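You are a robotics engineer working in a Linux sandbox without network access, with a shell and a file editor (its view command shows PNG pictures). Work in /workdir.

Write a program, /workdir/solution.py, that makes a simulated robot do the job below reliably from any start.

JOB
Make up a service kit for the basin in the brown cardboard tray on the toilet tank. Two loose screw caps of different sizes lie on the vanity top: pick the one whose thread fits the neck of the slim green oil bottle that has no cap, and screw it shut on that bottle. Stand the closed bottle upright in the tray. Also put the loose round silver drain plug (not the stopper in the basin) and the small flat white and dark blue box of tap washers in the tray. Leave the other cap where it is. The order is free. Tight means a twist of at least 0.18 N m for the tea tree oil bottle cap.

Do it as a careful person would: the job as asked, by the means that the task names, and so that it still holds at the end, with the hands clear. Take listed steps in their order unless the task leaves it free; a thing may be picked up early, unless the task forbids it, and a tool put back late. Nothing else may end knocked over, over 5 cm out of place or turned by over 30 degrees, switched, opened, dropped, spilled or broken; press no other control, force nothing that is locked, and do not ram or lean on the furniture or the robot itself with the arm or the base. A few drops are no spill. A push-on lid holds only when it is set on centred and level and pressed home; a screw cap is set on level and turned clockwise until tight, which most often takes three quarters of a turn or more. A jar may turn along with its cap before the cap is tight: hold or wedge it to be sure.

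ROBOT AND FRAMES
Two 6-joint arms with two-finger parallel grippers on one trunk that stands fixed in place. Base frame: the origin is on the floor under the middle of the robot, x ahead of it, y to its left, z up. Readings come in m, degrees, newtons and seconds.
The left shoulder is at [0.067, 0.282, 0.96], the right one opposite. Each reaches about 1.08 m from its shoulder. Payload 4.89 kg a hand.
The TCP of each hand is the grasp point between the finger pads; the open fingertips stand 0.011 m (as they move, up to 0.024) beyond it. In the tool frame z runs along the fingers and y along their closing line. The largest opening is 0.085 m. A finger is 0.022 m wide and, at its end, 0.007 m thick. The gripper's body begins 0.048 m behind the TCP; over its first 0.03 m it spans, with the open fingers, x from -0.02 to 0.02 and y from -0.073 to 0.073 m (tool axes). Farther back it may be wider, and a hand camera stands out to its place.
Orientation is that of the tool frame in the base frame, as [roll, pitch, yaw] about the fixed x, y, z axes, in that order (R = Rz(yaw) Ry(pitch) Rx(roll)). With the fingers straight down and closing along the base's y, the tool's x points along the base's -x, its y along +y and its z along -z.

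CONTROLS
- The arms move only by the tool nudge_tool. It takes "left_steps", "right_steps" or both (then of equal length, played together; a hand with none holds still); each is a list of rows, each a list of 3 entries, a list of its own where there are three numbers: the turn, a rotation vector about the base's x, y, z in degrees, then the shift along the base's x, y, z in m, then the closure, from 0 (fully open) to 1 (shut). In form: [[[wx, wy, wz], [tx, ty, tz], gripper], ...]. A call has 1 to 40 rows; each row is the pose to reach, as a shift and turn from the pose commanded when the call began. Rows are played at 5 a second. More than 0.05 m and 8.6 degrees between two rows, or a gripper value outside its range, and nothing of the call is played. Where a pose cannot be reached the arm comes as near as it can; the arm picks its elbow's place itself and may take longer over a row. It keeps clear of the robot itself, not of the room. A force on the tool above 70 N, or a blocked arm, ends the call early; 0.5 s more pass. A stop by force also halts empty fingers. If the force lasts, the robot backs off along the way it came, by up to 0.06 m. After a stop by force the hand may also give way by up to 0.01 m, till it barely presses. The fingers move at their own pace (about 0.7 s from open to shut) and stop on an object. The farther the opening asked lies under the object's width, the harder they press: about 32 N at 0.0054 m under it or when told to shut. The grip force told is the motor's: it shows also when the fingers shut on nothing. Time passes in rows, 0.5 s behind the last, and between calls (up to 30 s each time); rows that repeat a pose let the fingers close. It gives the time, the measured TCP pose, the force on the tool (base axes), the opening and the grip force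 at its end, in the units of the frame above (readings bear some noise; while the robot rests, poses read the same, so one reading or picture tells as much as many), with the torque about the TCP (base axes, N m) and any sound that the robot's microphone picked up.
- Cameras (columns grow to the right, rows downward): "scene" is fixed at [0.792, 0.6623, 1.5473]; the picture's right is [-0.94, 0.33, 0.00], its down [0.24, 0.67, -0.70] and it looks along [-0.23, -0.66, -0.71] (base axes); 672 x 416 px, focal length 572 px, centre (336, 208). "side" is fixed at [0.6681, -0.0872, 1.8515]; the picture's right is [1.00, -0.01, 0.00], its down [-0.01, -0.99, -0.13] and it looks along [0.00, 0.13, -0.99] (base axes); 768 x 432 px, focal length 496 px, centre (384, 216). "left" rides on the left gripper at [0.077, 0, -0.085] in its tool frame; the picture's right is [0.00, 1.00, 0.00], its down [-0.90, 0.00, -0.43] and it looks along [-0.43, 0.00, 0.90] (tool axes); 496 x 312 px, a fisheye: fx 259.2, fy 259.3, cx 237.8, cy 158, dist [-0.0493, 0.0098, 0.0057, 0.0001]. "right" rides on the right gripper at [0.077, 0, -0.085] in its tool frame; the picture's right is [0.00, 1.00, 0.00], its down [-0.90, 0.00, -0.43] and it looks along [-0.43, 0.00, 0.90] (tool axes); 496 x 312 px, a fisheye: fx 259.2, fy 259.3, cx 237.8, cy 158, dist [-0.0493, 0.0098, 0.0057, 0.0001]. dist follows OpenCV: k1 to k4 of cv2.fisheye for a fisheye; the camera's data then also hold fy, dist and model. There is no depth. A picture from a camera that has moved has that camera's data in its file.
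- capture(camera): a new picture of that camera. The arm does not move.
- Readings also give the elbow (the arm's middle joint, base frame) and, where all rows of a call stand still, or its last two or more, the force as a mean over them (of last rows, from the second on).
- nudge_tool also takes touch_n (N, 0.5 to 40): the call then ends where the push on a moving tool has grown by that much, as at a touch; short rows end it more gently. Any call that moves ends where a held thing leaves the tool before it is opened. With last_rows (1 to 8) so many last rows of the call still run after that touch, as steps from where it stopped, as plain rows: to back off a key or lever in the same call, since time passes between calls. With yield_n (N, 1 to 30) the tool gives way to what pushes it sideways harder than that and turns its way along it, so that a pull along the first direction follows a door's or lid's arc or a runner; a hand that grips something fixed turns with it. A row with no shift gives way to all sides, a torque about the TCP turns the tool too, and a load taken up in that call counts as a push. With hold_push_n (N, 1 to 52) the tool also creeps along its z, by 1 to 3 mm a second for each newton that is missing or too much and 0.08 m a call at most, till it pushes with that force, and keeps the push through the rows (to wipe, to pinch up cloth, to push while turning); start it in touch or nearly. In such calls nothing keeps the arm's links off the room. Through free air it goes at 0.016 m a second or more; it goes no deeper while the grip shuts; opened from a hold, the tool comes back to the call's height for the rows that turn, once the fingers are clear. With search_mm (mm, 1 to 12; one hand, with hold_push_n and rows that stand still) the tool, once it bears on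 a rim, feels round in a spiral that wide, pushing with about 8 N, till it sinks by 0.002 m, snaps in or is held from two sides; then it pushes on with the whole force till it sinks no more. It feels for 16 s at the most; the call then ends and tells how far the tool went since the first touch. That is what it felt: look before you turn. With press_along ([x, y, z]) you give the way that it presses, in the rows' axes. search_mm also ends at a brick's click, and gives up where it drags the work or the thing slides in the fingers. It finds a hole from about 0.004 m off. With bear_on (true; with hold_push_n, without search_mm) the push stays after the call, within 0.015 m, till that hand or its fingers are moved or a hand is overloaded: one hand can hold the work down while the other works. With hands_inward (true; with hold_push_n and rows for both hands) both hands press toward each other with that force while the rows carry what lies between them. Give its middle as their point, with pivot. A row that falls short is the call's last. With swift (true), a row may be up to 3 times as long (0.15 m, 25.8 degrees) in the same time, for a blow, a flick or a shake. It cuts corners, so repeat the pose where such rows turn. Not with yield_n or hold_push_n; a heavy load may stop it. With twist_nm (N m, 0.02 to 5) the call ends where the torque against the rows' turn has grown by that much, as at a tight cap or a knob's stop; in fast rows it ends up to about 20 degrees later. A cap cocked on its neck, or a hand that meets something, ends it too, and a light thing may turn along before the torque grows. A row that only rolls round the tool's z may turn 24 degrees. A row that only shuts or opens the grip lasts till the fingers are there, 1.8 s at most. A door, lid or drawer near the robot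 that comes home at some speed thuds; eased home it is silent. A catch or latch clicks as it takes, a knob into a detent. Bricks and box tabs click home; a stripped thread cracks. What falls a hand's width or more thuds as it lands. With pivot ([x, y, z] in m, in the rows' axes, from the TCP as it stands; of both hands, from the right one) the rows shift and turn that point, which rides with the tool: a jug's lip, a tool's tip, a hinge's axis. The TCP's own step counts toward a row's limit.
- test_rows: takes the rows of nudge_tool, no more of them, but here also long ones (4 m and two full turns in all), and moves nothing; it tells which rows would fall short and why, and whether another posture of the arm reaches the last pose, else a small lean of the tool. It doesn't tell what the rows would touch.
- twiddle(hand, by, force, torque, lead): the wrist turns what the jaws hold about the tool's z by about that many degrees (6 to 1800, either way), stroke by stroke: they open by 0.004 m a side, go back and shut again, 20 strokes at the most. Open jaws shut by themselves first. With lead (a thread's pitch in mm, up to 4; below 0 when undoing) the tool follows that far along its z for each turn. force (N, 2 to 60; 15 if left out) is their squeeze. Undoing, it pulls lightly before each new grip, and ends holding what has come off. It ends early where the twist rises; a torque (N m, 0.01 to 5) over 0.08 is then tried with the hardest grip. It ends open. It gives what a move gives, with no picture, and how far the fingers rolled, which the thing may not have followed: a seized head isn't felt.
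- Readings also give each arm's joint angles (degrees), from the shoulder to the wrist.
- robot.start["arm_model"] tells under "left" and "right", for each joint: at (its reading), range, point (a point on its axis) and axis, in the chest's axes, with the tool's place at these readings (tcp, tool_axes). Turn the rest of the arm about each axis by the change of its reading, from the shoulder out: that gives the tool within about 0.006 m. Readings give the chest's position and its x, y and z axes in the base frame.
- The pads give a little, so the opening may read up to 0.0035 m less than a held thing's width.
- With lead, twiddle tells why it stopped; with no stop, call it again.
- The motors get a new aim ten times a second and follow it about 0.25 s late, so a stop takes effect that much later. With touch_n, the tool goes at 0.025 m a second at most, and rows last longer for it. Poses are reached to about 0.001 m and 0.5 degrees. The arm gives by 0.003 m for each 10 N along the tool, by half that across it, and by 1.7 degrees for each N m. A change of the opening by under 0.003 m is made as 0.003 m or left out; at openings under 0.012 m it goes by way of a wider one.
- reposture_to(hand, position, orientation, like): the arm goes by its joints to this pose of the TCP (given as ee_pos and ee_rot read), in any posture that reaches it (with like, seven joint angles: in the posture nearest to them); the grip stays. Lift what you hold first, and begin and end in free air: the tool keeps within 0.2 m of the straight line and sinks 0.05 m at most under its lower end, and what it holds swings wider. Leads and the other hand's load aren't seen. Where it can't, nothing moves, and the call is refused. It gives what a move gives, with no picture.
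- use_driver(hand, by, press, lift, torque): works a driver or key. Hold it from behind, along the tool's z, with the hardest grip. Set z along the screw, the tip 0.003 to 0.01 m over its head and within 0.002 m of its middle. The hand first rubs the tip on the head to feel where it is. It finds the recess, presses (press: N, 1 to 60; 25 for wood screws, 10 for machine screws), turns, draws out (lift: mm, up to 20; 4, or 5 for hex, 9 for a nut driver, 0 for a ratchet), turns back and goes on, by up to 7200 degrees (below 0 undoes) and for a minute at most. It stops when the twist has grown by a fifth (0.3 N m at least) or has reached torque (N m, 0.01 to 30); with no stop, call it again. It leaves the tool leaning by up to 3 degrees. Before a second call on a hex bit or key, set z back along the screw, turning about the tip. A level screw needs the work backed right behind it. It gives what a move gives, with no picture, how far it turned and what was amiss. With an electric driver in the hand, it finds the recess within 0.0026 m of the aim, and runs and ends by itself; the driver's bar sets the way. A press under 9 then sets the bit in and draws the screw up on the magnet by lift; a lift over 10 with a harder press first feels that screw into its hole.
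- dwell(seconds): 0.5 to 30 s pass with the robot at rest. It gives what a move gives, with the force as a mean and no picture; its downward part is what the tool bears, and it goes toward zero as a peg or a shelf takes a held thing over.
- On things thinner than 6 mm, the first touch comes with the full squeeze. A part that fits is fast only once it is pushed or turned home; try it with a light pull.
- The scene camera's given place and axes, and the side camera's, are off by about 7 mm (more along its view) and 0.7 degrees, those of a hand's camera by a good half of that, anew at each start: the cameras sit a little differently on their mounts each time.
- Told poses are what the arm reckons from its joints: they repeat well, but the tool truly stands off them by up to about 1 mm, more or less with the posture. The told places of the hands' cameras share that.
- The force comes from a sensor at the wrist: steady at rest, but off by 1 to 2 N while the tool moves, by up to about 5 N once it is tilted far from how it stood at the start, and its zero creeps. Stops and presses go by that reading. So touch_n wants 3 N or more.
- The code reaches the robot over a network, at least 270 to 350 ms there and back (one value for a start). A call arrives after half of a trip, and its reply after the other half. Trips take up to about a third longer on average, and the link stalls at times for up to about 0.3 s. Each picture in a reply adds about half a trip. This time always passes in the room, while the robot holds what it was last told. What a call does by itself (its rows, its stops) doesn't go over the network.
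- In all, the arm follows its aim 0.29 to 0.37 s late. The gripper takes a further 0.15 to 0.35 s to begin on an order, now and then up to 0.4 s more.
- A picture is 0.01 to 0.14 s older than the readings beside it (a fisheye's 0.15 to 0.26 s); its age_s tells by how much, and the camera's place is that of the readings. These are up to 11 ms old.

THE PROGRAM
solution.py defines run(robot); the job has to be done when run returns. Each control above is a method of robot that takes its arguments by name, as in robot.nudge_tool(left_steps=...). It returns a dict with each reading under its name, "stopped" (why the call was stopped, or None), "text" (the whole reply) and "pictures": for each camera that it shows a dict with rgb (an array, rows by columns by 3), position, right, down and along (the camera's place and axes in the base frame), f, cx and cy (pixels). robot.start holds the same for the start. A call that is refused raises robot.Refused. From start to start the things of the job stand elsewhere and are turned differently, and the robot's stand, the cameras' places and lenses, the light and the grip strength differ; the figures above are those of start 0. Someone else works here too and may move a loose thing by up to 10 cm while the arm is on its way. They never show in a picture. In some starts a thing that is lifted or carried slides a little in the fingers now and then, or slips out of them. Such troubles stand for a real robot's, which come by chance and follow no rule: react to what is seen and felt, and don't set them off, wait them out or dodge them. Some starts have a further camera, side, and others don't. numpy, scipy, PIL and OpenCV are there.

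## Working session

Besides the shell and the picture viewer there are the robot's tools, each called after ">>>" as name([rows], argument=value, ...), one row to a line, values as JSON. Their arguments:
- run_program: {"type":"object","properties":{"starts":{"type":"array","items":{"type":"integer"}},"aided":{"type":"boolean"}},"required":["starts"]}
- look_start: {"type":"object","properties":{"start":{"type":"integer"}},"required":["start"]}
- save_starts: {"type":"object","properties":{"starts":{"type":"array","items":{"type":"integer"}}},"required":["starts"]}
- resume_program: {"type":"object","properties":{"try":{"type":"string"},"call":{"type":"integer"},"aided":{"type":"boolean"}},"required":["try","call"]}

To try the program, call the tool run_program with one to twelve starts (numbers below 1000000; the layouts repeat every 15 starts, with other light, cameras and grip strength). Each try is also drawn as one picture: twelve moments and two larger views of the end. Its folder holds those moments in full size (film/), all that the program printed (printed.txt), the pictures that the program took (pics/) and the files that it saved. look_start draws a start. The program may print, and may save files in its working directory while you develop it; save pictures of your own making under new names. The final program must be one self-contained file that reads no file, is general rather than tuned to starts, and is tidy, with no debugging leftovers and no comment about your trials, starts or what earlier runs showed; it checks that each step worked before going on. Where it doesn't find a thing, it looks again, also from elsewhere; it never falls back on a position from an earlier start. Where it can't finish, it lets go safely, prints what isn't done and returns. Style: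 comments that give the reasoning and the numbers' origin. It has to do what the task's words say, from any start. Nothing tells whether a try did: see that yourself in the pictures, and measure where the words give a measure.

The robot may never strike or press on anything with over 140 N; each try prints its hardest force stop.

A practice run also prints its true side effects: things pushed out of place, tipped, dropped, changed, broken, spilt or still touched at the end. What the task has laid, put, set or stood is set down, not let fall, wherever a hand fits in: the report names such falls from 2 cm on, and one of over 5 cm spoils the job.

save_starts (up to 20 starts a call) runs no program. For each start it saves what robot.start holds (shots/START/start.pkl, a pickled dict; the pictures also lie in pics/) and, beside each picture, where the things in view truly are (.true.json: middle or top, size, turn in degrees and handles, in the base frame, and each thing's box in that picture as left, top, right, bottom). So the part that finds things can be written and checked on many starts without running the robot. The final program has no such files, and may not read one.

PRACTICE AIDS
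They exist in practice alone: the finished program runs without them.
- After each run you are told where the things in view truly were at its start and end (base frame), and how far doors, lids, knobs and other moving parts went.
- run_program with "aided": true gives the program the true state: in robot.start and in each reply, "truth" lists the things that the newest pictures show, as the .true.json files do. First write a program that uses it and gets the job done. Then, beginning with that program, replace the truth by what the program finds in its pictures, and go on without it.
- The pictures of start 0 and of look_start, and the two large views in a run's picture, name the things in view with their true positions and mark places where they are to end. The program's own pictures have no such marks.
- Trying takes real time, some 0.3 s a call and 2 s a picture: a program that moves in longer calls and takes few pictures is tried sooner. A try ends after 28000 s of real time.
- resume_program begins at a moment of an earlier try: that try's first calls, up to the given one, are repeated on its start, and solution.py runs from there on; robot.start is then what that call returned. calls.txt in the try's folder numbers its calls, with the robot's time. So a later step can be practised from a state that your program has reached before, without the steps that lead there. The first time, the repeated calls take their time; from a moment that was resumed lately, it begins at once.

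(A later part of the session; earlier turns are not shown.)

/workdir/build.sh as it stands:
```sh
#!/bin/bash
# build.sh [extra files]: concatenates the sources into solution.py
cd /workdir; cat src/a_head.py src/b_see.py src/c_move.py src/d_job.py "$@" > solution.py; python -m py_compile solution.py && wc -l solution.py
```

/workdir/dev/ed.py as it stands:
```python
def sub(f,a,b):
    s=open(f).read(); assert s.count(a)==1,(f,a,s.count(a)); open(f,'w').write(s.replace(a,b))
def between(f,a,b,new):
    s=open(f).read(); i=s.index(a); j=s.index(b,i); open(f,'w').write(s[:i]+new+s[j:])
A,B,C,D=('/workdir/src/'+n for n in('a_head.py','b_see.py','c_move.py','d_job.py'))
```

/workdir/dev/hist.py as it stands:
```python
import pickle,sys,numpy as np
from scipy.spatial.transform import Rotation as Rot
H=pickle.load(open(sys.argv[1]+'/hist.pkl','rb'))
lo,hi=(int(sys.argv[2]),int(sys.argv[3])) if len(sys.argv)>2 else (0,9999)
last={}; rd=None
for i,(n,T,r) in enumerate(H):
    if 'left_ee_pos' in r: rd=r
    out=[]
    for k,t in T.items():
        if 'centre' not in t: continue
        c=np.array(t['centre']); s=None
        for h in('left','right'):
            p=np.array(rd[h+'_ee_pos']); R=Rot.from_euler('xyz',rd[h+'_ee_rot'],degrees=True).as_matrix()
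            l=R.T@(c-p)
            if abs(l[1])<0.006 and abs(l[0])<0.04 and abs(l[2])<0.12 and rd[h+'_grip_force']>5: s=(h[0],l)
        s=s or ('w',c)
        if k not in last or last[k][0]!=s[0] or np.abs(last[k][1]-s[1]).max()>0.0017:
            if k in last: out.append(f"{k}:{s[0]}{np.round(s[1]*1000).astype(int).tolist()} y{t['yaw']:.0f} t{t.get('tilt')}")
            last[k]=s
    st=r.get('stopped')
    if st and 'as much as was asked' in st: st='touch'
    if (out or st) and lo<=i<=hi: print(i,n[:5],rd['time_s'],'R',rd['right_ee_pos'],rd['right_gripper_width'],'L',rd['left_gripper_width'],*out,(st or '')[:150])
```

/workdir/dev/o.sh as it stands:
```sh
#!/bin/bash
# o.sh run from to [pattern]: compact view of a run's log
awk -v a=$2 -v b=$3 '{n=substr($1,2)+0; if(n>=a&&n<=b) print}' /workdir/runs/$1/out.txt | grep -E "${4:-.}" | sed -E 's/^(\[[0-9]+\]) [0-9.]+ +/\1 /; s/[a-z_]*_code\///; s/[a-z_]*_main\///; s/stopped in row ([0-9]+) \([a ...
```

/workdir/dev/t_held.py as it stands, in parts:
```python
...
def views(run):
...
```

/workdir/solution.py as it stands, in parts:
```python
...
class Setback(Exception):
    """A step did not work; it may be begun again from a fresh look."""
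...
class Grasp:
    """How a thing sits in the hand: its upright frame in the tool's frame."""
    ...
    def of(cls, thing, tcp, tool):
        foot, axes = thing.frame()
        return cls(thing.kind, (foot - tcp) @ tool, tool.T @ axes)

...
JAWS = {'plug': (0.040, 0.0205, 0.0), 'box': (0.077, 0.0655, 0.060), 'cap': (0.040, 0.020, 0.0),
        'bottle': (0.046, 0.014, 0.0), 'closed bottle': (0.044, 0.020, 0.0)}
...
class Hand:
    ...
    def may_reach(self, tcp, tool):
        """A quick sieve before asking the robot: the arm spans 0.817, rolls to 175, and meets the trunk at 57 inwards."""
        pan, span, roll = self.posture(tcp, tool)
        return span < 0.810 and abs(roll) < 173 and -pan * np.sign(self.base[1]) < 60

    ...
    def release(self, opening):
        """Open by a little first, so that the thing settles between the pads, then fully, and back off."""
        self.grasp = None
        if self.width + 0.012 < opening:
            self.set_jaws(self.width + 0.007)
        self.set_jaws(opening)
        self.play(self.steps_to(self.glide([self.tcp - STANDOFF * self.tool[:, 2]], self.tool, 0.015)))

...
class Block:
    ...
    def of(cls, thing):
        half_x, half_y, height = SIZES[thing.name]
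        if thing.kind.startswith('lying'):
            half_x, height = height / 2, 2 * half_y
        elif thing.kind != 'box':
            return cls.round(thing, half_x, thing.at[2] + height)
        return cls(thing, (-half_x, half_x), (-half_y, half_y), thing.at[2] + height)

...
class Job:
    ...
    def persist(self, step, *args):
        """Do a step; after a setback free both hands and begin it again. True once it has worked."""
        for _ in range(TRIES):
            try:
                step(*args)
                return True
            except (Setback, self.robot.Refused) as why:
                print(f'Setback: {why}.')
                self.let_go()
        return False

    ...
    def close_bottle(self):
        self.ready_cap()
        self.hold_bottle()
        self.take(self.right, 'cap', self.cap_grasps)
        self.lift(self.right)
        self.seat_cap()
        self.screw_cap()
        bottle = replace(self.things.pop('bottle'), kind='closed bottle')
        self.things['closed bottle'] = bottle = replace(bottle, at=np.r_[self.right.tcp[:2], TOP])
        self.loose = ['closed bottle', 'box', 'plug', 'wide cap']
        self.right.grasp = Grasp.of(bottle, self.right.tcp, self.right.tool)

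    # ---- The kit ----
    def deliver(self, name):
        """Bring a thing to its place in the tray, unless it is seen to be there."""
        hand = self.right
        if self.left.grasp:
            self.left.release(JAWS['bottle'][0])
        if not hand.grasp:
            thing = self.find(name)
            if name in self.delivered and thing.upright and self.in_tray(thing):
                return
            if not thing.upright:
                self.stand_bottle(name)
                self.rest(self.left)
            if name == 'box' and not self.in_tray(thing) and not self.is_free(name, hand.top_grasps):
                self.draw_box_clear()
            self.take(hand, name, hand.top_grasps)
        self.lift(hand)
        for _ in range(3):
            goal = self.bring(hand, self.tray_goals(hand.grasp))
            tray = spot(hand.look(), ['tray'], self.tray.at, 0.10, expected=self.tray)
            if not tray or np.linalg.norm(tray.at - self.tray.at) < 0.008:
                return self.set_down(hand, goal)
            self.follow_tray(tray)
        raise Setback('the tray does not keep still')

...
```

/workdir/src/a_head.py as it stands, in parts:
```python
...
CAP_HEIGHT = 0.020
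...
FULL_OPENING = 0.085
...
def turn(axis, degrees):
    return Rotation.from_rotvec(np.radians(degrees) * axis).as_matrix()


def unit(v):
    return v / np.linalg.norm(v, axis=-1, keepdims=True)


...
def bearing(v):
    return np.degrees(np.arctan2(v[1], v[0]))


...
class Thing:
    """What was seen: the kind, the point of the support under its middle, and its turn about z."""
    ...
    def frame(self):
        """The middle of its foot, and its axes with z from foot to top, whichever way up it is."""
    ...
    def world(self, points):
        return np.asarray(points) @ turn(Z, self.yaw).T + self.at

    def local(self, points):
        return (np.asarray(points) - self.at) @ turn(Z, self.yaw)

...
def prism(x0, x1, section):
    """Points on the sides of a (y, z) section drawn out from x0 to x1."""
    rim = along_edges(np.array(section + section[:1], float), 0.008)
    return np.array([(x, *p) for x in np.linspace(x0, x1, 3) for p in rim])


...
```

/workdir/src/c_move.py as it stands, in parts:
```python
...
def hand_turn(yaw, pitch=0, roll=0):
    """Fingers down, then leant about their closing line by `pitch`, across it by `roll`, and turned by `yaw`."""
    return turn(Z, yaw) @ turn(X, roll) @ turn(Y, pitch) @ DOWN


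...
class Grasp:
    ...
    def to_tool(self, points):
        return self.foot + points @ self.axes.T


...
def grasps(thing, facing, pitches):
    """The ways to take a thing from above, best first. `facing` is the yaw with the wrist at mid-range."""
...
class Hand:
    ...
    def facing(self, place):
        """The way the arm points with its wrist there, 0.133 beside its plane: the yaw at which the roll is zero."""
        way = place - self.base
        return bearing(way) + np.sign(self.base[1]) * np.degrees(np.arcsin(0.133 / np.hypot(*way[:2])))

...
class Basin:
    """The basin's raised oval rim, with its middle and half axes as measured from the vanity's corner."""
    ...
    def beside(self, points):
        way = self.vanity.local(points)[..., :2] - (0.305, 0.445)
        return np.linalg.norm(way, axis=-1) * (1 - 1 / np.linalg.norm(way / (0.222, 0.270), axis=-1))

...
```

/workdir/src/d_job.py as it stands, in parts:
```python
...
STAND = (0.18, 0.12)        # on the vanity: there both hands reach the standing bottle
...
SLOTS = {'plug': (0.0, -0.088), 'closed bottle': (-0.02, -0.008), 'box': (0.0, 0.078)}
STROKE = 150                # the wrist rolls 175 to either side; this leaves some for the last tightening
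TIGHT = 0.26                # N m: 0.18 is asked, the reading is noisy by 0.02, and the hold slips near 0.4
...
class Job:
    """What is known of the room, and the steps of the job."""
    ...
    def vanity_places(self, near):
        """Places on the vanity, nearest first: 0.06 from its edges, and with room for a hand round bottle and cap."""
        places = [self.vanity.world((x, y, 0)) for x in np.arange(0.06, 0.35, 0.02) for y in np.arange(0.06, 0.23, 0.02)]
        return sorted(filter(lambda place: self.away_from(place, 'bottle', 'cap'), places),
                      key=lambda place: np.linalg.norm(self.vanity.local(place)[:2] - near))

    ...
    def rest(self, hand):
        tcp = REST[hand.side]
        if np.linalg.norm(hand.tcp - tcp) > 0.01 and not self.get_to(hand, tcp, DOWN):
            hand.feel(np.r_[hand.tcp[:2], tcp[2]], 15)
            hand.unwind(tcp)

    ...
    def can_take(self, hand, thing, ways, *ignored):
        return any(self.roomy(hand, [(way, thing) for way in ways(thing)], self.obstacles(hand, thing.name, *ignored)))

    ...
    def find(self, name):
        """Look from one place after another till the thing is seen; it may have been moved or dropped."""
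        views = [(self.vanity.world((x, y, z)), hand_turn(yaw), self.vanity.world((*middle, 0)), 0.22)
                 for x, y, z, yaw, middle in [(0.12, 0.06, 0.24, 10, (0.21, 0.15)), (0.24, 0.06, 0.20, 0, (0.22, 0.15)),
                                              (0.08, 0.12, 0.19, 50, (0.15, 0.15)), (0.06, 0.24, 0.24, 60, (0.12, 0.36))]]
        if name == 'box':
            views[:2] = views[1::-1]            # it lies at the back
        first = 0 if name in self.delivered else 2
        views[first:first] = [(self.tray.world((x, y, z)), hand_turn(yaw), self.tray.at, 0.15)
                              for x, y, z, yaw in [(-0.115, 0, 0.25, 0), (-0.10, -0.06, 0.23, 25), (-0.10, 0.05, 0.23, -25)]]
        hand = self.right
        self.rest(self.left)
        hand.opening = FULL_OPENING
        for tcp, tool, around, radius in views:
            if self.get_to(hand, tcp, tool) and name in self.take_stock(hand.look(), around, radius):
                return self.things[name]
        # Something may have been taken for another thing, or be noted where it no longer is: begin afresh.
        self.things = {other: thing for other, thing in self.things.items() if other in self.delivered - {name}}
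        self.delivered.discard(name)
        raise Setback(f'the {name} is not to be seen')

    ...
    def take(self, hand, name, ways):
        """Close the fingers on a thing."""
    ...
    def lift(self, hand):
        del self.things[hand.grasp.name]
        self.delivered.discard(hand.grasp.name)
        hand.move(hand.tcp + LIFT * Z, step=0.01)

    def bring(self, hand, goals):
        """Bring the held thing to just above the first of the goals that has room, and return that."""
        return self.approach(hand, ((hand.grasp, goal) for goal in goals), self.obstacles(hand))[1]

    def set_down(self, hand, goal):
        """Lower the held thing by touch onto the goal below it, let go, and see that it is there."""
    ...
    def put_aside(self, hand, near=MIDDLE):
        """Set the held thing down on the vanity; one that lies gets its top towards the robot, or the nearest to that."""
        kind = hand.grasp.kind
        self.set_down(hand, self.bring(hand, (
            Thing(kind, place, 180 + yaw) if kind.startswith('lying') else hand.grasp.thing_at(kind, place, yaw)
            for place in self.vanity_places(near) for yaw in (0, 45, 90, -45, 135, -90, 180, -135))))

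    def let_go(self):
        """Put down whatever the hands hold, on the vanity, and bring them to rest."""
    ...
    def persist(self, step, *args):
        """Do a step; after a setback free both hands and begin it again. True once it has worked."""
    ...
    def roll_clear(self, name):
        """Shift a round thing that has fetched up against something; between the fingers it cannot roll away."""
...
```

```bash
cd /workdir/dev && python - <<'E'
from ed import *
sub(D,'''            try:
                step(*args)
''','''            try:
                if any(hand.grasp and hand.grasp.name not in self.things for hand in (self.left, self.right)):
                    raise Setback('a hand is not free')
                step(*args)
''')
sub(D,'''        self.right.grasp = Grasp.of(bottle, self.right.tcp, self.right.tool)
''','''        for hand in (self.left, self.right):
            hand.grasp = Grasp.of(bottle, hand.tcp, hand.tool)
''')
sub(D,"self.left.release(JAWS['bottle'][0])","self.left.release(JAWS[name][0])")
sub(C,'"""A quick sieve before asking the robot: the arm spans 0.817, rolls to 175, and meets the trunk at 57 inwards."""',
 '"""A quick sieve before asking the robot: the arm spans 0.817, rolls to 175, and meets the trunk near 60."""')
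E
cd .. && ./build.sh && awk 'length>120{print FILENAME": "FNR": "length": "$0}' src/*.py | cut -c1-190; python - <<'E'
import ast,re,collections
s=open('/workdir/solution.py').read(); t=ast.parse(s)
names=collections.Counter(n.id for n in ast.walk(t) if isinstance(n,ast.Name) and isinstance(n.ctx,ast.Load))+collections.Counter(n.attr for n in ast.walk(t) if isinstance(n,ast.Attribute) and isinstance(n.ctx,ast.Load))
for n in ast.walk(t):
    if isinstance(n,(ast.FunctionDef,ast.ClassDef)) and not names[n.name]: print('unused def',n.name)
    if isinstance(n,ast.Name) and isinstance(n.ctx,ast.Store) and not names[n.id] and n.id!='_': print('unused var',n.id,n.lineno)
    if isinstance(n,ast.Attribute) and isinstance(n.ctx,ast.Store) and not names[n.attr]: print('unused attr',n.attr)
for f in ast.walk(t):
    if isinstance(f,ast.FunctionDef):
        loads={n.id for n in ast.walk(f) if isinstance(n,ast.Name) and isinstance(n.ctx,ast.Load)}
        for v in {n.id for n in ast.walk(f) if isinstance(n,ast.Name) and isinstance(n.ctx,ast.Store)}|{a.arg for a in f.args.args}:
            if v not in loads and v not in('_','self'): print('unused local',f.name,v)
E
```

```text
1502 solution.py
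src/a_head.py: 137: 124:            prism(-0.019, 0.019, [(pad + 0.001, tip - 0.042), (pad + 0.015, tip - 0.040), (0.020, -0.093), (0.006, -0.093)]),
src/d_job.py: 60: 121:         places = [self.vanity.world((x, y, 0)) for x in np.arange(0.06, 0.35, 0.02) for y in np.arange(0.06, 0.23, 0.02)]
src/d_job.py: 85: 127:         for wanted, rise, detour, drop in itertools.product((0.02, 0.008), (0, 0.02, 0.05, 0.09, 0.14, 0.22), detours, (0, 1)):
src/d_job.py: 222: 122:                                               (0.08, 0.12, 0.19, 50, (0.15, 0.15)), (0.06, 0.24, 0.24, 60, (0.12, 0.36))]]
src/d_job.py: 227: 125:                               for x, y, z, yaw in [(-0.115, 0, 0.25, 0), (-0.10, -0.06, 0.23, 25), (-0.10, 0.05, 0.23, -25)]]
src/d_job.py: 328: 122:         """Set the held thing down on the vanity; one that lies gets its top towards the robot, or the nearest to that."""
src/d_job.py: 414: 122:                     Thing(f'lying {name}', place, yaw) for place in self.vanity_places(STAND) for yaw in (0, -150, 150))))
src/d_job.py: 428: 122:         goals = (Thing(name, place, self.vanity.yaw + yaw) for place in self.vanity_places(STAND) for yaw in (0, 20, -20))
src/d_job.py: 604: 130:                 self.things[name] = Thing(thing.kind, tray.world(self.tray.local(thing.at)), thing.yaw + tray.yaw - self.tray.yaw)
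unused def run
unused def __init__
unused def __post_init__
unused def __init__
unused def __init__
unused def __init__
```

```bash
cd /workdir/dev && python - <<'E'
from ed import *
sub(A,'''           prism(-0.019, 0.019, [(pad + 0.001, tip - 0.042), (pad + 0.015, tip - 0.040), (0.020, -0.093), (0.006, -0.093)]),
''','''           prism(-0.019, 0.019, [(pad + 0.001, tip - 0.042), (pad + 0.015, tip - 0.040), (0.020, -0.093),
                                 (0.006, -0.093)]),
''')
sub(D,'''        places = [self.vanity.world((x, y, 0)) for x in np.arange(0.06, 0.35, 0.02) for y in np.arange(0.06, 0.23, 0.02)]
''','''        places = [self.vanity.world((x, y, 0))
                  for x in np.arange(0.06, 0.35, 0.02) for y in np.arange(0.06, 0.23, 0.02)]
''')
sub(D,'''        for wanted, rise, detour, drop in itertools.product((0.02, 0.008), (0, 0.02, 0.05, 0.09, 0.14, 0.22), detours, (0, 1)):
''','''        rises = (0, 0.02, 0.05, 0.09, 0.14, 0.22)
        for wanted, rise, detour, drop in itertools.product((0.02, 0.008), rises, detours, (0, 1)):
''')
between(D,'''        views = [(self.vanity.world((x, y, z)), hand_turn(yaw), self.vanity.world((*middle, 0)), 0.22)''','''        if name == 'box':
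            views[:2]''','''        views = [(self.vanity.world(place), hand_turn(yaw), self.vanity.world((*middle, 0)), 0.22)
                 for place, yaw, middle in VANITY_VIEWS]
''')
between(D,'''        views[first:first] = [''','''        hand = self.right
        self.rest(self.left)
        hand.opening = FULL_OPENING''','''        views[first:first] = [(self.tray.world(place), hand_turn(yaw), self.tray.at, 0.15) for place, yaw in TRAY_VIEWS]
''')
sub(D,'''STROKE = 150 ''','''# Where the right hand goes to look, and its yaw; on the vanity also the middle of the part that it sees best.
VANITY_VIEWS = [((0.12, 0.06, 0.24), 10, (0.21, 0.15)), ((0.24, 0.06, 0.20), 0, (0.22, 0.15)),
                ((0.08, 0.12, 0.19), 50, (0.15, 0.15)), ((0.06, 0.24, 0.24), 60, (0.12, 0.36))]
TRAY_VIEWS = [((-0.115, 0, 0.25), 0), ((-0.10, -0.06, 0.23), 25), ((-0.10, 0.05, 0.23), -25)]
STROKE = 150 ''')
sub(D,'"""Set the held thing down on the vanity; one that lies gets its top towards the robot, or the nearest to that."""',
      '"""Set the held thing down on the vanity; one that lies gets its top towards the robot, if there is room."""')
sub(D,'''                self.set_down(hand, self.bring(hand, (
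                    Thing(f'lying {name}', place, yaw) for place in self.vanity_places(STAND) for yaw in (0, -150, 150))))
''','''                self.set_down(hand, self.bring(hand, (Thing(f'lying {name}', place, yaw)
                                                      for place in self.vanity_places(STAND) for yaw in (0, -150, 150))))
''')
sub(D,'''                self.set_down(hand, self.bring(hand, (Thing(f'lying {name}', place, yaw)
                                                      for place in self.vanity_places(STAND) for yaw in (0, -150, 150))))
''','''                goals = (Thing(f'lying {name}', place, yaw)
                         for place in self.vanity_places(STAND) for yaw in (0, -150, 150))
                self.set_down(hand, self.bring(hand, goals))
''')
sub(D,'''        goals = (Thing(name, place, self.vanity.yaw + yaw) for place in self.vanity_places(STAND) for yaw in (0, 20, -20))
''','''        goals = (Thing(name, place, self.vanity.yaw + yaw)
                 for place in self.vanity_places(STAND) for yaw in (0, 20, -20))
''')
sub(D,'''                self.things[name] = Thing(thing.kind, tray.world(self.tray.local(thing.at)), thing.yaw + tray.yaw - self.tray.yaw)
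''','''                place = tray.world(self.tray.local(thing.at))
                self.things[name] = Thing(thing.kind, place, thing.yaw + tray.yaw - self.tray.yaw)
''')
E
cd .. && ./build.sh && awk 'length>120{print FILENAME": "FNR": "length": "$0}' src/*.py | cut -c1-190; cat build.sh; wc -l src/*.py; sed -n 355,450p src/d_job.py
```

```text
1510 solution.py
#!/bin/bash
# build.sh [extra files]: concatenates the sources into solution.py
cd /workdir; cat src/a_head.py src/b_see.py src/c_move.py src/d_job.py "$@" > solution.py; python -m py_compile solution.py && wc -l solution.py
  156 src/a_head.py
  337 src/b_see.py
  386 src/c_move.py
  631 src/d_job.py
 1510 total
        for _ in range(TRIES):
            try:
                if any(hand.grasp and hand.grasp.name not in self.things for hand in (self.left, self.right)):
                    raise Setback('a hand is not free')
                step(*args)
                return True
            except (Setback, self.robot.Refused) as why:
                print(f'Setback: {why}.')
                self.let_go()
        return False

    # ---- Making room ----

    def way_out(self, thing, directions):
        """The short shift in one of the directions that gives the thing most room, and keeps it from the edges."""
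        (foot, axes), obstacles = thing.frame(), self.obstacles(self.right, thing.name)
        shifts = [length * direction for length in (0.04, 0.025) for direction in directions]
        return max((shift for shift in shifts if self.vanity.local(thing.at + shift)[:2].min() > 0.04), default=0 * Z,
                   key=lambda shift: clearances(outline(thing.name), [(foot + shift, axes)], obstacles)[0])

    def roll_clear(self, name):
        """Shift a round thing that has fetched up against something; between the fingers it cannot roll away."""
        hand, self.margin = self.right, MARGIN
        grasp, thing = self.aim(hand, name, straddles)
        tcp, tool = grasp.on(thing)
        shift = self.way_out(thing, (tool[:, 1], -tool[:, 1]))
        hand.feel(tcp, 5)
        hand.feel(hand.tcp + 1.2 * shift, 5)            # a fifth more for the play between the fingers
        hand.release(hand.opening)
        self.see_again(hand, name)

    def draw_box_clear(self):
        """Where the fingers have no room round the box, draw it onto the free top with a fingertip on its lid."""
        hand, box = self.right, self.things['box']
        shift = self.way_out(box, [turn(Z, angle)[0] for angle in range(0, 360, 30)])
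        hand.set_jaws(0.0)
        for yaw, pitch in itertools.product((0, 45, -45, 90), (-25, -35)):
            tool = hand_turn(yaw, pitch)
            tcp = box.at + BOX_HEIGHT * Z - fingertip(0.0) * tool[:, 2]
            if self.get_to(hand, tcp + 0.025 * Z, tool, [(tcp, tool)]):
                if hand.feel(tcp - 0.005 * Z, 4):
                    hand.play([(0 * Z, share * shift) for share in np.linspace(0, 1, 11)], hold_push_n=6,
                              press_along=[0, 0, -1])
                hand.move(hand.tcp + STANDOFF * Z)
                self.find('box')
                return

    # ---- The bottle and its cap ----

    def stand_bottle(self, name):
        """The left hand stands the bottle up; where it cannot get at it, the right one first shifts it."""
        hand = self.right
        for _ in range(4):
            bottle = self.things.get(name) or self.find(name)
            if bottle.upright:
                return
            self.rest(hand)
            if self.on_vanity(bottle) and self.can_take(self.left, bottle, tipping_grasps):
                return self.tip_bottle(name)
            if self.is_free(name, level_grasps):
                self.take(hand, name, level_grasps)
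                self.lift(hand)
                goals = (Thing(f'lying {name}', place, yaw)
                         for place in self.vanity_places(STAND) for yaw in (0, -150, 150))
                self.set_down(hand, self.bring(hand, goals))
            elif not self.things[name].upright:
                self.roll_clear(name)
        raise Setback(f'the {name} lies out of reach')

    def tip_bottle(self, name):
        """Take the lying bottle, swing it round level, and tip it up with its foot just above the vanity.

        Its neck points at the basket while it tips: should it slip, it falls along the free top and not over an edge.
        """
        hand = self.left
        self.take(hand, name, tipping_grasps)
        self.lift(hand)
        obstacles = self.obstacles(hand)
        goals = (Thing(name, place, self.vanity.yaw + yaw)
                 for place in self.vanity_places(STAND) for yaw in (0, 20, -20))
        options = self.roomy(hand, ((hand.grasp, goal) for goal in goals if self.holds(goal)), obstacles)
        for _, goal in itertools.islice(options, 25):
            poses = hand.tipping(goal)
            if clearances(self.shape(hand), poses, obstacles).min() > MARGIN and hand.can_follow(poses):
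                hand.follow(poses)
                return self.set_down(hand, goal)
        raise Setback('there is no room to stand the bottle up')

    def holds(self, bottle):
        """The left hand's holds on the bottle, if it stands where the right hand can get at both it and the cap."""
        fit = bottle.upright and self.away_from(bottle.at, 'cap') and self.right.may_reach(bottle.at + 0.21 * Z, DOWN)
        return side_grasps(bottle) if fit else []

    def hold_bottle(self):
        """Stand the bottle on the vanity and hold it from the side, which keeps its neck at a known height."""
        hand = self.left
```

```bash
cd /workdir && cat > dev/exp7.py <<'E'

def experiment(robot):
    job = Job(robot); R, L = job.right, job.left
    job.persist(job.get_bearings)
    job.persist(job.deliver, 'plug')
    way0 = job.way_out
    box = job.find('box')
    x = job.vanity.local(box.at)[0]
    job.way_out = lambda t, d: (0.392 - x) * X
    job.persist(job.draw_box_clear)
    job.way_out = way0
    print('STAGE box at', job.vanity.local(job.things['box'].at), job.can_take(R, job.things['box'], R.top_grasps))
    print('STAGE box', job.persist(job.deliver, 'box'))
    def lay():
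        job.find('cap')
        job.take(R, 'cap', lambda cap: grasps(cap, R.facing(cap.at), (35, -35)))
        job.lift(R)
        g = R.grasp
        g = replace(g, axes=g.axes @ turn(Z, bearing(g.axes[2])))
        up_now, up_then = (g.axes @ Thing(k, Z).frame()[1][2] for k in ('cap', 'lying cap'))
        swing = turn(unit(np.cross(up_then, up_now)), 15); middle = g.to_tool(CAP_HEIGHT / 2 * Z)
        R.grasp = Grasp('lying cap', middle + swing @ (g.foot - middle), swing @ g.axes)
        job.set_down(R, job.bring(R, (Thing('lying cap', job.vanity.world((0.27, y, 0)), yaw) for y in (0.13, 0.12, 0.11) for yaw in (180, 0))))
        cap = job.things['cap']
        print('STAGE laid', cap.kind, job.vanity.local(cap.at), cap.yaw)
        gap = Basin(job.vanity).beside(cap.at) - 0.0098
        job.way_out = lambda t, d: max(d, key=lambda v: v[1]) * (gap + 0.007) / 1.2
        job.roll_clear('cap')
        job.way_out = way0
        cap = job.things['cap']
        print('STAGE rolled', cap.kind, job.vanity.local(cap.at), Basin(job.vanity).beside(cap.at))
    job.persist(lay)
    job.way_out = way0
    if job.persist(job.close_bottle):
        print('STAGE delivered', job.persist(job.deliver, 'closed bottle'))
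    job.let_go()
E
./build.sh dev/tail.py dev/exp7.py
```

```text
1609 solution.py
```

>>> run_program(starts=[9,11], aided=true)

```text
start 9: the program ran to its end; ended at 454 s after 250 calls; force stops 0; side effects: tea tree oil bottle/cap tipped; picture: runs/030_start9/film.png
truly, at the start (base frame, m): tea tree oil bottle middle [0.508, 0.18, 0.794], turned -90.0 degrees; plug middle [0.659, 0.161, 0.793], turned 158.0 degrees; bulb tray top [0.875, -0.2, 0.723], turned -90.0 degrees; tap washer box middle [0.765, 0.18, 0.792], turned -90.0 degrees; soap dispenser pump middle [0.919, 0.358, 0.925], slid to -0.0 (shut 0.0, open 0.014); body mist can cap middle [0.926, 0.255, 1.011], turned -110.0 degrees; body mist can button middle [0.926, 0.255, 1.011], slid to -0.0 (shut 0.0, open 0.003); basin cold tap middle [0.882, 0.472, 0.847], turned to 0.0 degrees (shut 0.0, open 80.0); face wash tube middle [0.863, 0.242, 0.869], turned -98.0 degrees; nail remover bottle cap middle [0.856, 0.181, 0.906], turned -90.0 degrees; body mist can cap middle [0.928, 0.212, 1.006], turned -110.0 degrees; body mist can button middle [0.928, 0.212, 1.009], slid to -0.0 (shut 0.0, open 0.003); serum bottle cap middle [0.887, 0.178, 0.947], turned -90.0 degrees; body mist can middle [0.926, 0.255, 0.893], turned -110.0 degrees; soap dispenser middle [0.922, 0.348, 0.841], turned -160.0 degrees; pop-up drain rod middle [0.908, 0.54, 0.864], slid to -0.0 (shut 0.0, open 0.03)
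truly, at the end (base frame, m): tea tree oil bottle middle [0.575, 0.223, 0.852], turned 97.0 degrees; plug middle [0.877, -0.286, 0.737], turned 109.0 degrees; bulb tray top [0.875, -0.2, 0.723], turned -90.0 degrees; tap washer box middle [0.876, -0.118, 0.736], turned -90.0 degrees; mouthwash bottle cap middle [0.46, 0.24, 0.79], turned -90.0 degrees; tea tree oil bottle cap middle [0.665, 0.237, 0.79], turned 90.0 degrees; right tip-out tray middle [0.457, 0.339, 0.649], turned to -0.0 degrees (shut 0.0, open 42.0); basin cold tap middle [0.882, 0.472, 0.847], turned to 0.0 degrees (shut 0.0, open 80.0)
truly, parts that move: soap dispenser pump slides from 0 (shut) to 14 (open) mm: -0 at the start, -0 to -0 on the way, -0 at the end; body mist can button slides from 0 (shut) to 3 (open) mm: -0 at the start, -0 to -0 on the way, -0 at the end; basin cold tap turns from 0 (shut) to 80 (open) degrees: 0 at the start, 0 to 0 on the way, 0 at the end; pop-up drain rod slides from 0 (shut) to 30 (open) mm: -0 at the start, -0 to -0 on the way, -0 at the end; flush lever turns from 0 (shut) to 35 (open) degrees: -0 at the start, -0 to -0 on the way, -0 at the end; basin stopper slides from 0 (shut) to 10 (open) mm: 0 at the start, 0 to 0 on the way, 0 at the end; face wash tube flip lid turns from 0 (shut) to 150 (open) degrees: -0 at the start, -0 to -0 on the way, -0 at the end; right tip-out tray turns from 0 (shut) to 42 (open) degrees: -0 at the start, -0 to -0 on the way, -0 at the end
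[27] Setback: the plug has moved.
[61] STAGE box at [0.3901428  0.07649269 0.        ] False
[92] STAGE box True
[111] STAGE laid lying cap [0.26708985 0.13205112 0.        ] 174.30786520408526
[120] STAGE rolled cap [0.26430415 0.13465043 0.        ] 0.04409333034059714
[151] Setback: the bottle slipped out.
[185] Setback: there is no room for the right hand.
[197] Setback: there is no room for the right hand.
[209] Setback: there is no room for the right hand.
[221] Setback: there is no room for the right hand.
[233] Setback: there is no room for the right hand.
[245] Setback: there is no room for the right hand.

start 11: the program ran to its end; ended at 567 s after 312 calls; force stops 0; side effects: none; picture: runs/030_start11/film.png
truly, at the start (base frame, m): tea tree oil bottle middle [0.508, 0.13, 0.794], turned -90.0 degrees; plug middle [0.633, 0.111, 0.793], turned 78.0 degrees; bulb tray top [0.875, -0.25, 0.723], turned -90.0 degrees; tap washer box middle [0.765, 0.13, 0.792], turned -90.0 degrees; soap dispenser pump middle [0.919, 0.308, 0.925], slid to -0.0 (shut 0.0, open 0.014); body mist can cap middle [0.926, 0.205, 1.011], turned -110.0 degrees; face wash tube middle [0.863, 0.192, 0.869], turned -98.0 degrees; nail remover bottle cap middle [0.856, 0.131, 0.906], turned -90.0 degrees; body mist can cap middle [0.928, 0.162, 1.006], turned -110.0 degrees; body mist can button middle [0.928, 0.162, 1.009], slid to -0.0 (shut 0.0, open 0.003); serum bottle cap middle [0.887, 0.128, 0.947], turned -90.0 degrees; basin cold tap middle [0.882, 0.422, 0.847], turned to 0.0 degrees (shut 0.0, open 80.0); body mist can middle [0.926, 0.205, 0.893], turned -110.0 degrees; soap dispenser middle [0.922, 0.298, 0.841], turned -160.0 degrees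; nail remover bottle middle [0.856, 0.131, 0.847], turned -90.0 degrees; body mist can middle [0.928, 0.162, 0.892], turned -110.0 degrees
truly, at the end (base frame, m): tea tree oil bottle middle [0.586, 0.17, 0.852], turned 90.0 degrees; plug middle [0.876, -0.336, 0.737], turned 44.0 degrees; bulb tray top [0.875, -0.25, 0.723], turned -90.0 degrees; tap washer box middle [0.879, -0.169, 0.736], turned -90.0 degrees; tea tree oil bottle cap middle [0.507, 0.23, 0.79], turned 45.0 degrees; mouthwash bottle cap middle [0.46, 0.19, 0.79], turned -90.0 degrees; basin stopper middle [0.675, 0.49, 0.66], slid to 0.0 (shut 0.0, open 0.01); argan oil bottle cap middle [0.866, 0.042, 0.941], turned -90.0 degrees; basin cold tap middle [0.882, 0.422, 0.847], turned to 0.0 degrees (shut 0.0, open 80.0); toiletry caddy middle [0.615, 0.834, 0.852], turned -93.0 degrees; basin hot tap middle [0.882, 0.558, 0.847], turned to 0.0 degrees (shut 0.0, open 80.0); right tip-out tray middle [0.457, 0.289, 0.649], turned to -0.0 degrees (shut 0.0, open 42.0); pop-up drain rod middle [0.908, 0.49, 0.864], slid to -0.0 (shut 0.0, open 0.03)
truly, parts that move: soap dispenser pump slides from 0 (shut) to 14 (open) mm: -0 at the start, -0 to -0 on the way, -0 at the end; body mist can button slides from 0 (shut) to 3 (open) mm: -0 at the start, -0 to -0 on the way, -0 at the end; basin cold tap turns from 0 (shut) to 80 (open) degrees: 0 at the start, 0 to 0 on the way, 0 at the end; flush lever turns from 0 (shut) to 35 (open) degrees: -0 at the start, -0 to -0 on the way, -0 at the end; basin stopper slides from 0 (shut) to 10 (open) mm: 0 at the start, 0 to 0 on the way, 0 at the end; basin hot tap turns from 0 (shut) to 80 (open) degrees: 0 at the start, 0 to 0 on the way, 0 at the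 end; pop-up drain rod slides from 0 (shut) to 30 (open) mm: -0 at the start, -0 to -0 on the way, -0 at the end; face wash tube flip lid turns from 0 (shut) to 150 (open) degrees: -0 at the start, -0 to -0 on the way, -0 at the end
[48] STAGE box at [0.39035884 0.08181755 0.        ] False
[54] Setback: the box is not where it should be.
[76] STAGE box True
[96] STAGE laid lying cap [0.27451772 0.1346219  0.        ] 179.22138735623247
[108] Setback: the cap is not where it should be.
[114] Setback: there is no room for the right hand.
[120] Setback: there is no room for the right hand.
[126] Setback: there is no room for the right hand.
[132] Setback: there is no room for the right hand.
[138] Setback: there is no room for the right hand.
[144] Setback: there is no room for the right hand.
[235] Setback: there is no room for the right hand.
[247] Setback: there is no room for the right hand.
[259] Setback: there is no room for the right hand.
[271] Setback: there is no room for the right hand.
[283] Setback: there is no room for the right hand.
[295] Setback: there is no room for the right hand.
[307] Setback: there is no room for the right hand.
```

```bash
cd /workdir; W=150 dev/o.sh 030_start9 111 197 "spot cap|spot lying bottle: [a-z]|PRINT|test|lift|STOP|feel" | head -50; python dev/hist.py runs/030_start9 100 200 | grep "cap:" | cut -c1-130
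```

```text
[111] spot cap: lying cap [0.669,0.2339,0.78] -6 q[0.72,1.0] err[3.0,-1.1]
[111] PRINT STAGE laid lying cap [0.26708985 0.13205112 0.        ] 174.30786520408526
[115] spot cap: lying cap [0.665,0.2347,0.78] 178 q[0.72,1.0] err[-1.0,-0.3]
[117] r experiment/lay/roll_clear/feel n8 ['touch_n'] p[0.6651,0.2353,0.8202] r[180.0,0.2,-1.6] w0.0403 F[-0.7,0.3,1.0] Tz0.0 j-139.8 
[118] r experiment/lay/roll_clear/feel n9 ['touch_n'] p[0.6655,0.2539,0.8211] r[179.9,0.2,-1.6] w0.0403 F[-0.8,-0.1,2.1] Tz0.0 j-138.9 STOP6 touch
[120] spot cap: upturned cap [0.6662,0.2365,0.78] 0 q[0.78,1.0] err[1.2,-0.5]
[120] PRINT STAGE rolled cap [0.26430415 0.13465043 0.        ] 0.04409333034059714
[127] spot lying bottle: lying bottle [0.5079,0.1799,0.78] 179 q[0.8,1.0] err[-0.1,-0.1]
[129] l nd_bottle/tip_bottle/take/feel n8 ['touch_n'] p[0.5113,0.1795,0.8077] r[179.9,-40.0,-0.4] w0.0465 F[0.0,-0.7,-0.4] Tz0.1 j-166.1 
[132] l e/stand_bottle/tip_bottle/lift n4  p[0.5113,0.1797,0.8374] r[179.9,-40.0,-0.4] w0.028 F[0.0,-0.6,-2.0] Tz0.05 j-166.1 
[138] l ottle/tip_bottle/set_down/feel n10 ['touch_n'] p[0.573,0.2216,0.8481] r[-179.9,54.6,-179.3] w0.028 F[0.0,-0.7,-0.9] Tz0.11 j7.1 STOP5 touch
[139] l ottle/tip_bottle/set_down/feel n2 ['touch_n'] p[0.5716,0.2216,0.8482] r[-179.6,54.8,-179.0] w0.028 F[-0.9,-0.3,-1.6] Tz0.07 j7.2 STOP2 touch
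[143] spot lying bottle: bottle [0.5959,0.2216,0.78] 4 q[0.73,1.0] err[3.9,0.6]
[146] spot lying bottle: bottle [0.5923,0.2221,0.78] 1 q[0.48,1.0] err[0.3,1.1]
[148] l periment/hold_bottle/take/feel n8 ['touch_n'] p[0.5922,0.2221,0.9378] r[179.6,0.0,173.2] w0.0458 F[0.8,0.0,0.3] Tz-0.02 j0.2 
[151] l experiment/hold_bottle/lift n4  p[0.5925,0.2221,0.9679] r[179.6,0.1,173.1] w0.0 F[0.0,0.2,-0.6] Tz-0.02 j0.1 STOP4 the held thing left the too
[151] PRINT Setback: the bottle slipped out.
[156] spot lying bottle: bottle [0.5914,0.2223,0.78] 0 q[0.66,1.0] err[-1.6,0.3]
[156] spot cap: None
[162] spot lying bottle: bottle [0.5924,0.2223,0.78] 1 q[0.48,1.0] err[-0.6,0.3]
[164] l periment/hold_bottle/take/feel n8 ['touch_n'] p[0.593,0.222,0.9377] r[180.0,0.4,173.2] w0.0458 F[-0.2,0.1,0.5] Tz-0.01 j0.0 
[167] l experiment/hold_bottle/lift n4  p[0.5928,0.2224,0.9676] r[179.9,0.2,173.2] w0.014 F[-0.1,0.4,-2.2] Tz-0.02 j0.0 
[172] l bottle/put_aside/set_down/feel n13 ['touch_n'] p[0.5831,0.2217,0.938] r[179.7,-1.5,179.9] w0.014 F[0.0,-0.2,1.7] Tz0.0 j6.9 STOP9 touch
[176] spot lying bottle: bottle [0.5786,0.2227,0.78] -0 q[0.52,1.0] err[0.6,0.7]
[180] spot lying bottle: bottle [0.5768,0.2225,0.78] 2 q[0.75,1.0] err[-1.2,0.5]
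[182] l periment/hold_bottle/take/feel n8 ['touch_n'] p[0.5796,0.2336,0.8537] r[178.9,-79.7,-104.1] w0.0465 F[0.2,1.2,-0.3] Tz0.03 j15.8 
[185] PRINT Setback: there is no room for the right hand.
[193] spot lying bottle: bottle [0.5762,0.2226,0.78] 0 q[0.74,1.0] err[-0.8,0.6]
[195] l periment/hold_bottle/take/feel n8 ['touch_n'] p[0.5813,0.233,0.8544] r[179.5,-79.9,-114.5] w0.0465 F[0.6,0.9,-0.6] Tz-0.01 j11.8 
[197] PRINT Setback: there is no room for the right hand.
103 nudge 177.5 R [0.479, 0.1377, 0.8102] 0.0196 L 0.0851 cap:r[-2, 0, 24] y-90 t0 
106 nudge 185.1 R [0.6566, 0.2318, 0.8376] 0.0196 L 0.0851 cap:r[1, 0, 20] y4 t67 
108 nudge 189.2 R [0.6561, 0.2312, 0.8092] 0.0262 L 0.0851 cap:w[665, 234, 790] y87 t88 
118 nudge 207.7 R [0.6655, 0.2539, 0.8211] 0.0403 L 0.0851 cap:w[665, 237, 790] y90 t90 touch
```

```bash
cd /workdir && W=150 dev/o.sh 030_start11 96 247 "spot cap|spot lying bottle: [a-z]|PRINT|test|lift|STOP|feel" | grep -v "spot lying bottle: lying bottle .0.50" | head -60; python dev/hist.py runs/030_start11 90 250 | grep "cap:" | cut -c1-130
```

```text
[96] spot cap: lying cap [0.6804,0.1848,0.78] -1 q[1.0,1.0] err[5.4,0.8]
[96] PRINT STAGE laid lying cap [0.27451772 0.1346219  0.        ] 179.22138735623247
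[100] spot cap: lying cap [0.6757,0.1829,0.78] 1 q[0.83,1.0] err[0.7,-1.1]
[103] spot cap: lying cap [0.6759,0.183,0.78] 1 q[0.8,1.0] err[0.9,-1.0]
[105] r experiment/lay/roll_clear/feel n8 ['touch_n'] p[0.6756,0.1828,0.8196] r[-179.8,0.2,0.8] w0.0403 F[-0.2,-0.9,0.8] Tz-0.01 j-145.4 
[106] r experiment/lay/roll_clear/feel n8 ['touch_n'] p[0.6753,0.2223,0.8219] r[-179.9,0.2,0.8] w0.0408 F[0.1,-1.3,3.1] Tz-0.01 j-143.3 
[108] spot cap: None
[108] PRINT Setback: the cap is not where it should be.
[113] spot cap: lying cap [0.6793,0.1963,0.78] -13 q[0.97,1.0] err[3.3,1.3]
[114] PRINT Setback: there is no room for the right hand.
[119] spot cap: lying cap [0.6796,0.1964,0.78] -14 q[0.91,1.0] err[3.6,1.4]
[120] PRINT Setback: there is no room for the right hand.
[125] spot cap: lying cap [0.6796,0.196,0.78] -0 q[1.0,1.0] err[3.6,1.0]
[126] PRINT Setback: there is no room for the right hand.
[131] spot cap: lying cap [0.6794,0.1964,0.78] -14 q[0.89,1.0] err[3.4,1.4]
[132] PRINT Setback: there is no room for the right hand.
[137] spot cap: lying cap [0.6797,0.1967,0.78] -14 q[0.94,1.0] err[3.7,1.7]
[138] PRINT Setback: there is no room for the right hand.
[143] spot cap: lying cap [0.6792,0.1963,0.78] -13 q[0.97,1.0] err[3.2,1.3]
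[144] PRINT Setback: there is no room for the right hand.
[149] spot cap: lying cap [0.6781,0.1954,0.78] -2 q[0.99,1.0] err[2.1,0.4]
[153] spot cap: lying cap [0.6754,0.1937,0.78] 0 q[0.9,1.0] err[-0.6,-1.3]
[155] r experiment/ready_cap/take/feel n8 ['touch_n'] p[0.6633,0.1937,0.808] r[180.0,-35.0,0.2] w0.04 F[-0.2,-0.7,-0.5] Tz0.06 j-143.0 
[158] r experiment/ready_cap/lift n4  p[0.6628,0.1938,0.8375] r[179.9,-35.0,0.3] w0.0208 F[0.2,-0.2,-0.9] Tz0.03 j-143.0 
[162] r dy_cap/put_aside/set_down/feel n12 ['touch_n'] p[0.5187,0.2314,0.808] r[179.9,-34.9,179.8] w0.0208 F[-0.2,-0.9,1.3] Tz-0.08 j33.5 STOP8 touch
[166] spot cap: lying cap [0.5065,0.2323,0.78] -1 q[0.85,1.0] err[0.5,0.3]
[169] spot cap: lying cap [0.5073,0.2323,0.78] 0 q[0.91,1.0] err[1.3,0.3]
[172] spot cap: lying cap [0.5063,0.2324,0.78] -180 q[1.0,1.0] err[0.3,0.4]
[175] spot cap: lying cap [0.5039,0.2305,0.78] -1 q[0.77,1.0] err[-2.1,-1.5]
[177] r experiment/ready_cap/take/feel n8 ['touch_n'] p[0.4908,0.2304,0.8074] r[-179.9,-35.1,-0.7] w0.04 F[-0.9,0.5,-0.1] Tz-0.02 j-129.7 
[180] r experiment/ready_cap/lift n4  p[0.4905,0.2303,0.8375] r[-179.9,-35.1,-0.7] w0.0211 F[-0.4,-0.2,-1.4] Tz0.02 j-129.7 
[184] r dy_cap/put_aside/set_down/feel n12 ['touch_n'] p[0.5186,0.2311,0.8072] r[179.8,-35.0,-179.9] w0.0211 F[-0.2,-0.8,1.6] Tz-0.08 j33.2 STOP8 touc
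[188] spot cap: lying cap [0.5052,0.2316,0.78] 2 q[0.76,1.0] err[2.2,0.6]
[191] spot cap: lying cap [0.5047,0.2319,0.78] -179 q[1.0,1.0] err[1.7,0.9]
[194] spot cap: lying cap [0.5056,0.2319,0.78] -178 q[1.0,1.0] err[2.6,0.9]
[196] r experiment/ready_cap/take/feel n8 ['touch_n'] p[0.4927,0.2315,0.808] r[179.8,34.9,-178.7] w0.04 F[-0.3,-0.4,-0.6] Tz0.06 j47.8 
[199] r experiment/ready_cap/lift n4  p[0.4928,0.2311,0.8377] r[179.8,34.9,-178.7] w0.0208 F[0.3,0.1,-0.8] Tz0.03 j47.8 
[202] r dy_cap/put_aside/set_down/feel n13 ['touch_n'] p[0.516,0.221,0.8061] r[179.9,-40.0,135.0] w0.0208 F[0.1,-0.2,2.0] Tz-0.06 j74.9 STOP9 touch
[206] spot cap: cap [0.5089,0.2296,0.78] 1 q[0.89,1.0] err[1.9,-0.4]
[215] l nd_bottle/tip_bottle/take/feel n8 ['touch_n'] p[0.5115,0.1293,0.8076] r[179.9,-40.2,-0.1] w0.0464 F[-1.5,0.3,-1.1] Tz-0.02 j-160.1 
[218] l e/stand_bottle/tip_bottle/lift n4  p[0.512,0.1298,0.8379] r[179.9,-40.1,-0.3] w0.028 F[-0.9,0.3,-2.8] Tz-0.04 j-160.3 
[224] l ottle/tip_bottle/set_down/feel n9 ['touch_n'] p[0.5737,0.1702,0.8483] r[-179.8,49.4,179.9] w0.028 F[-0.7,0.5,-1.7] Tz-0.06 j11.9 STOP5 touch
[228] spot lying bottle: bottle [0.5875,0.1696,0.78] -1 q[0.85,1.0] err[0.5,-0.4]
[231] spot lying bottle: bottle [0.587,0.1708,0.78] 1 q[0.75,1.0] err[0.0,0.8]
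[233] l periment/hold_bottle/take/feel n8 ['touch_n'] p[0.5899,0.1807,0.8541] r[-179.1,-80.0,-106.1] w0.0461 F[2.3,2.0,0.4] Tz-0.2 j18.5 
[235] PRINT Setback: there is no room for the right hand.
[243] spot lying bottle: bottle [0.5872,0.1709,0.78] 1 q[0.73,1.0] err[0.2,0.9]
[245] l periment/hold_bottle/take/feel n8 ['touch_n'] p[0.5898,0.181,0.8546] r[-179.9,-79.7,-104.8] w0.0461 F[2.6,2.2,1.0] Tz-0.25 j19.3 
[247] PRINT Setback: there is no room for the right hand.
93 nudge 163.1 R [0.6598, 0.1809, 0.8106] 0.0264 L 0.0851 cap:w[675, 184, 790] y85 t87 
106 nudge 184.3 R [0.6753, 0.2223, 0.8219] 0.0408 L 0.0851 cap:w[675, 196, 790] y90 t90 
157 nudge 276.5 R [0.6632, 0.1938, 0.8081] 0.0208 L 0.0851 cap:r[0, 0, 22] y90 t87 
163 nudge 291.8 R [0.5187, 0.2314, 0.808] 0.028 L 0.0851 cap:w[506, 232, 790] y-90 t87 
179 nudge 314.5 R [0.4907, 0.2305, 0.8074] 0.0211 L 0.0851 cap:r[3, -1, 23] y-89 t87 
185 nudge 329.6 R [0.5187, 0.2311, 0.8072] 0.028 L 0.0851 cap:w[503, 231, 790] y92 t87 
198 nudge 345.2 R [0.4927, 0.2315, 0.808] 0.0208 L 0.0851 cap:r[2, 0, 21] y92 t87 
203 nudge 355.6 R [0.516, 0.221, 0.8061] 0.028 L 0.0851 cap:w[507, 230, 790] y45 t0 
```

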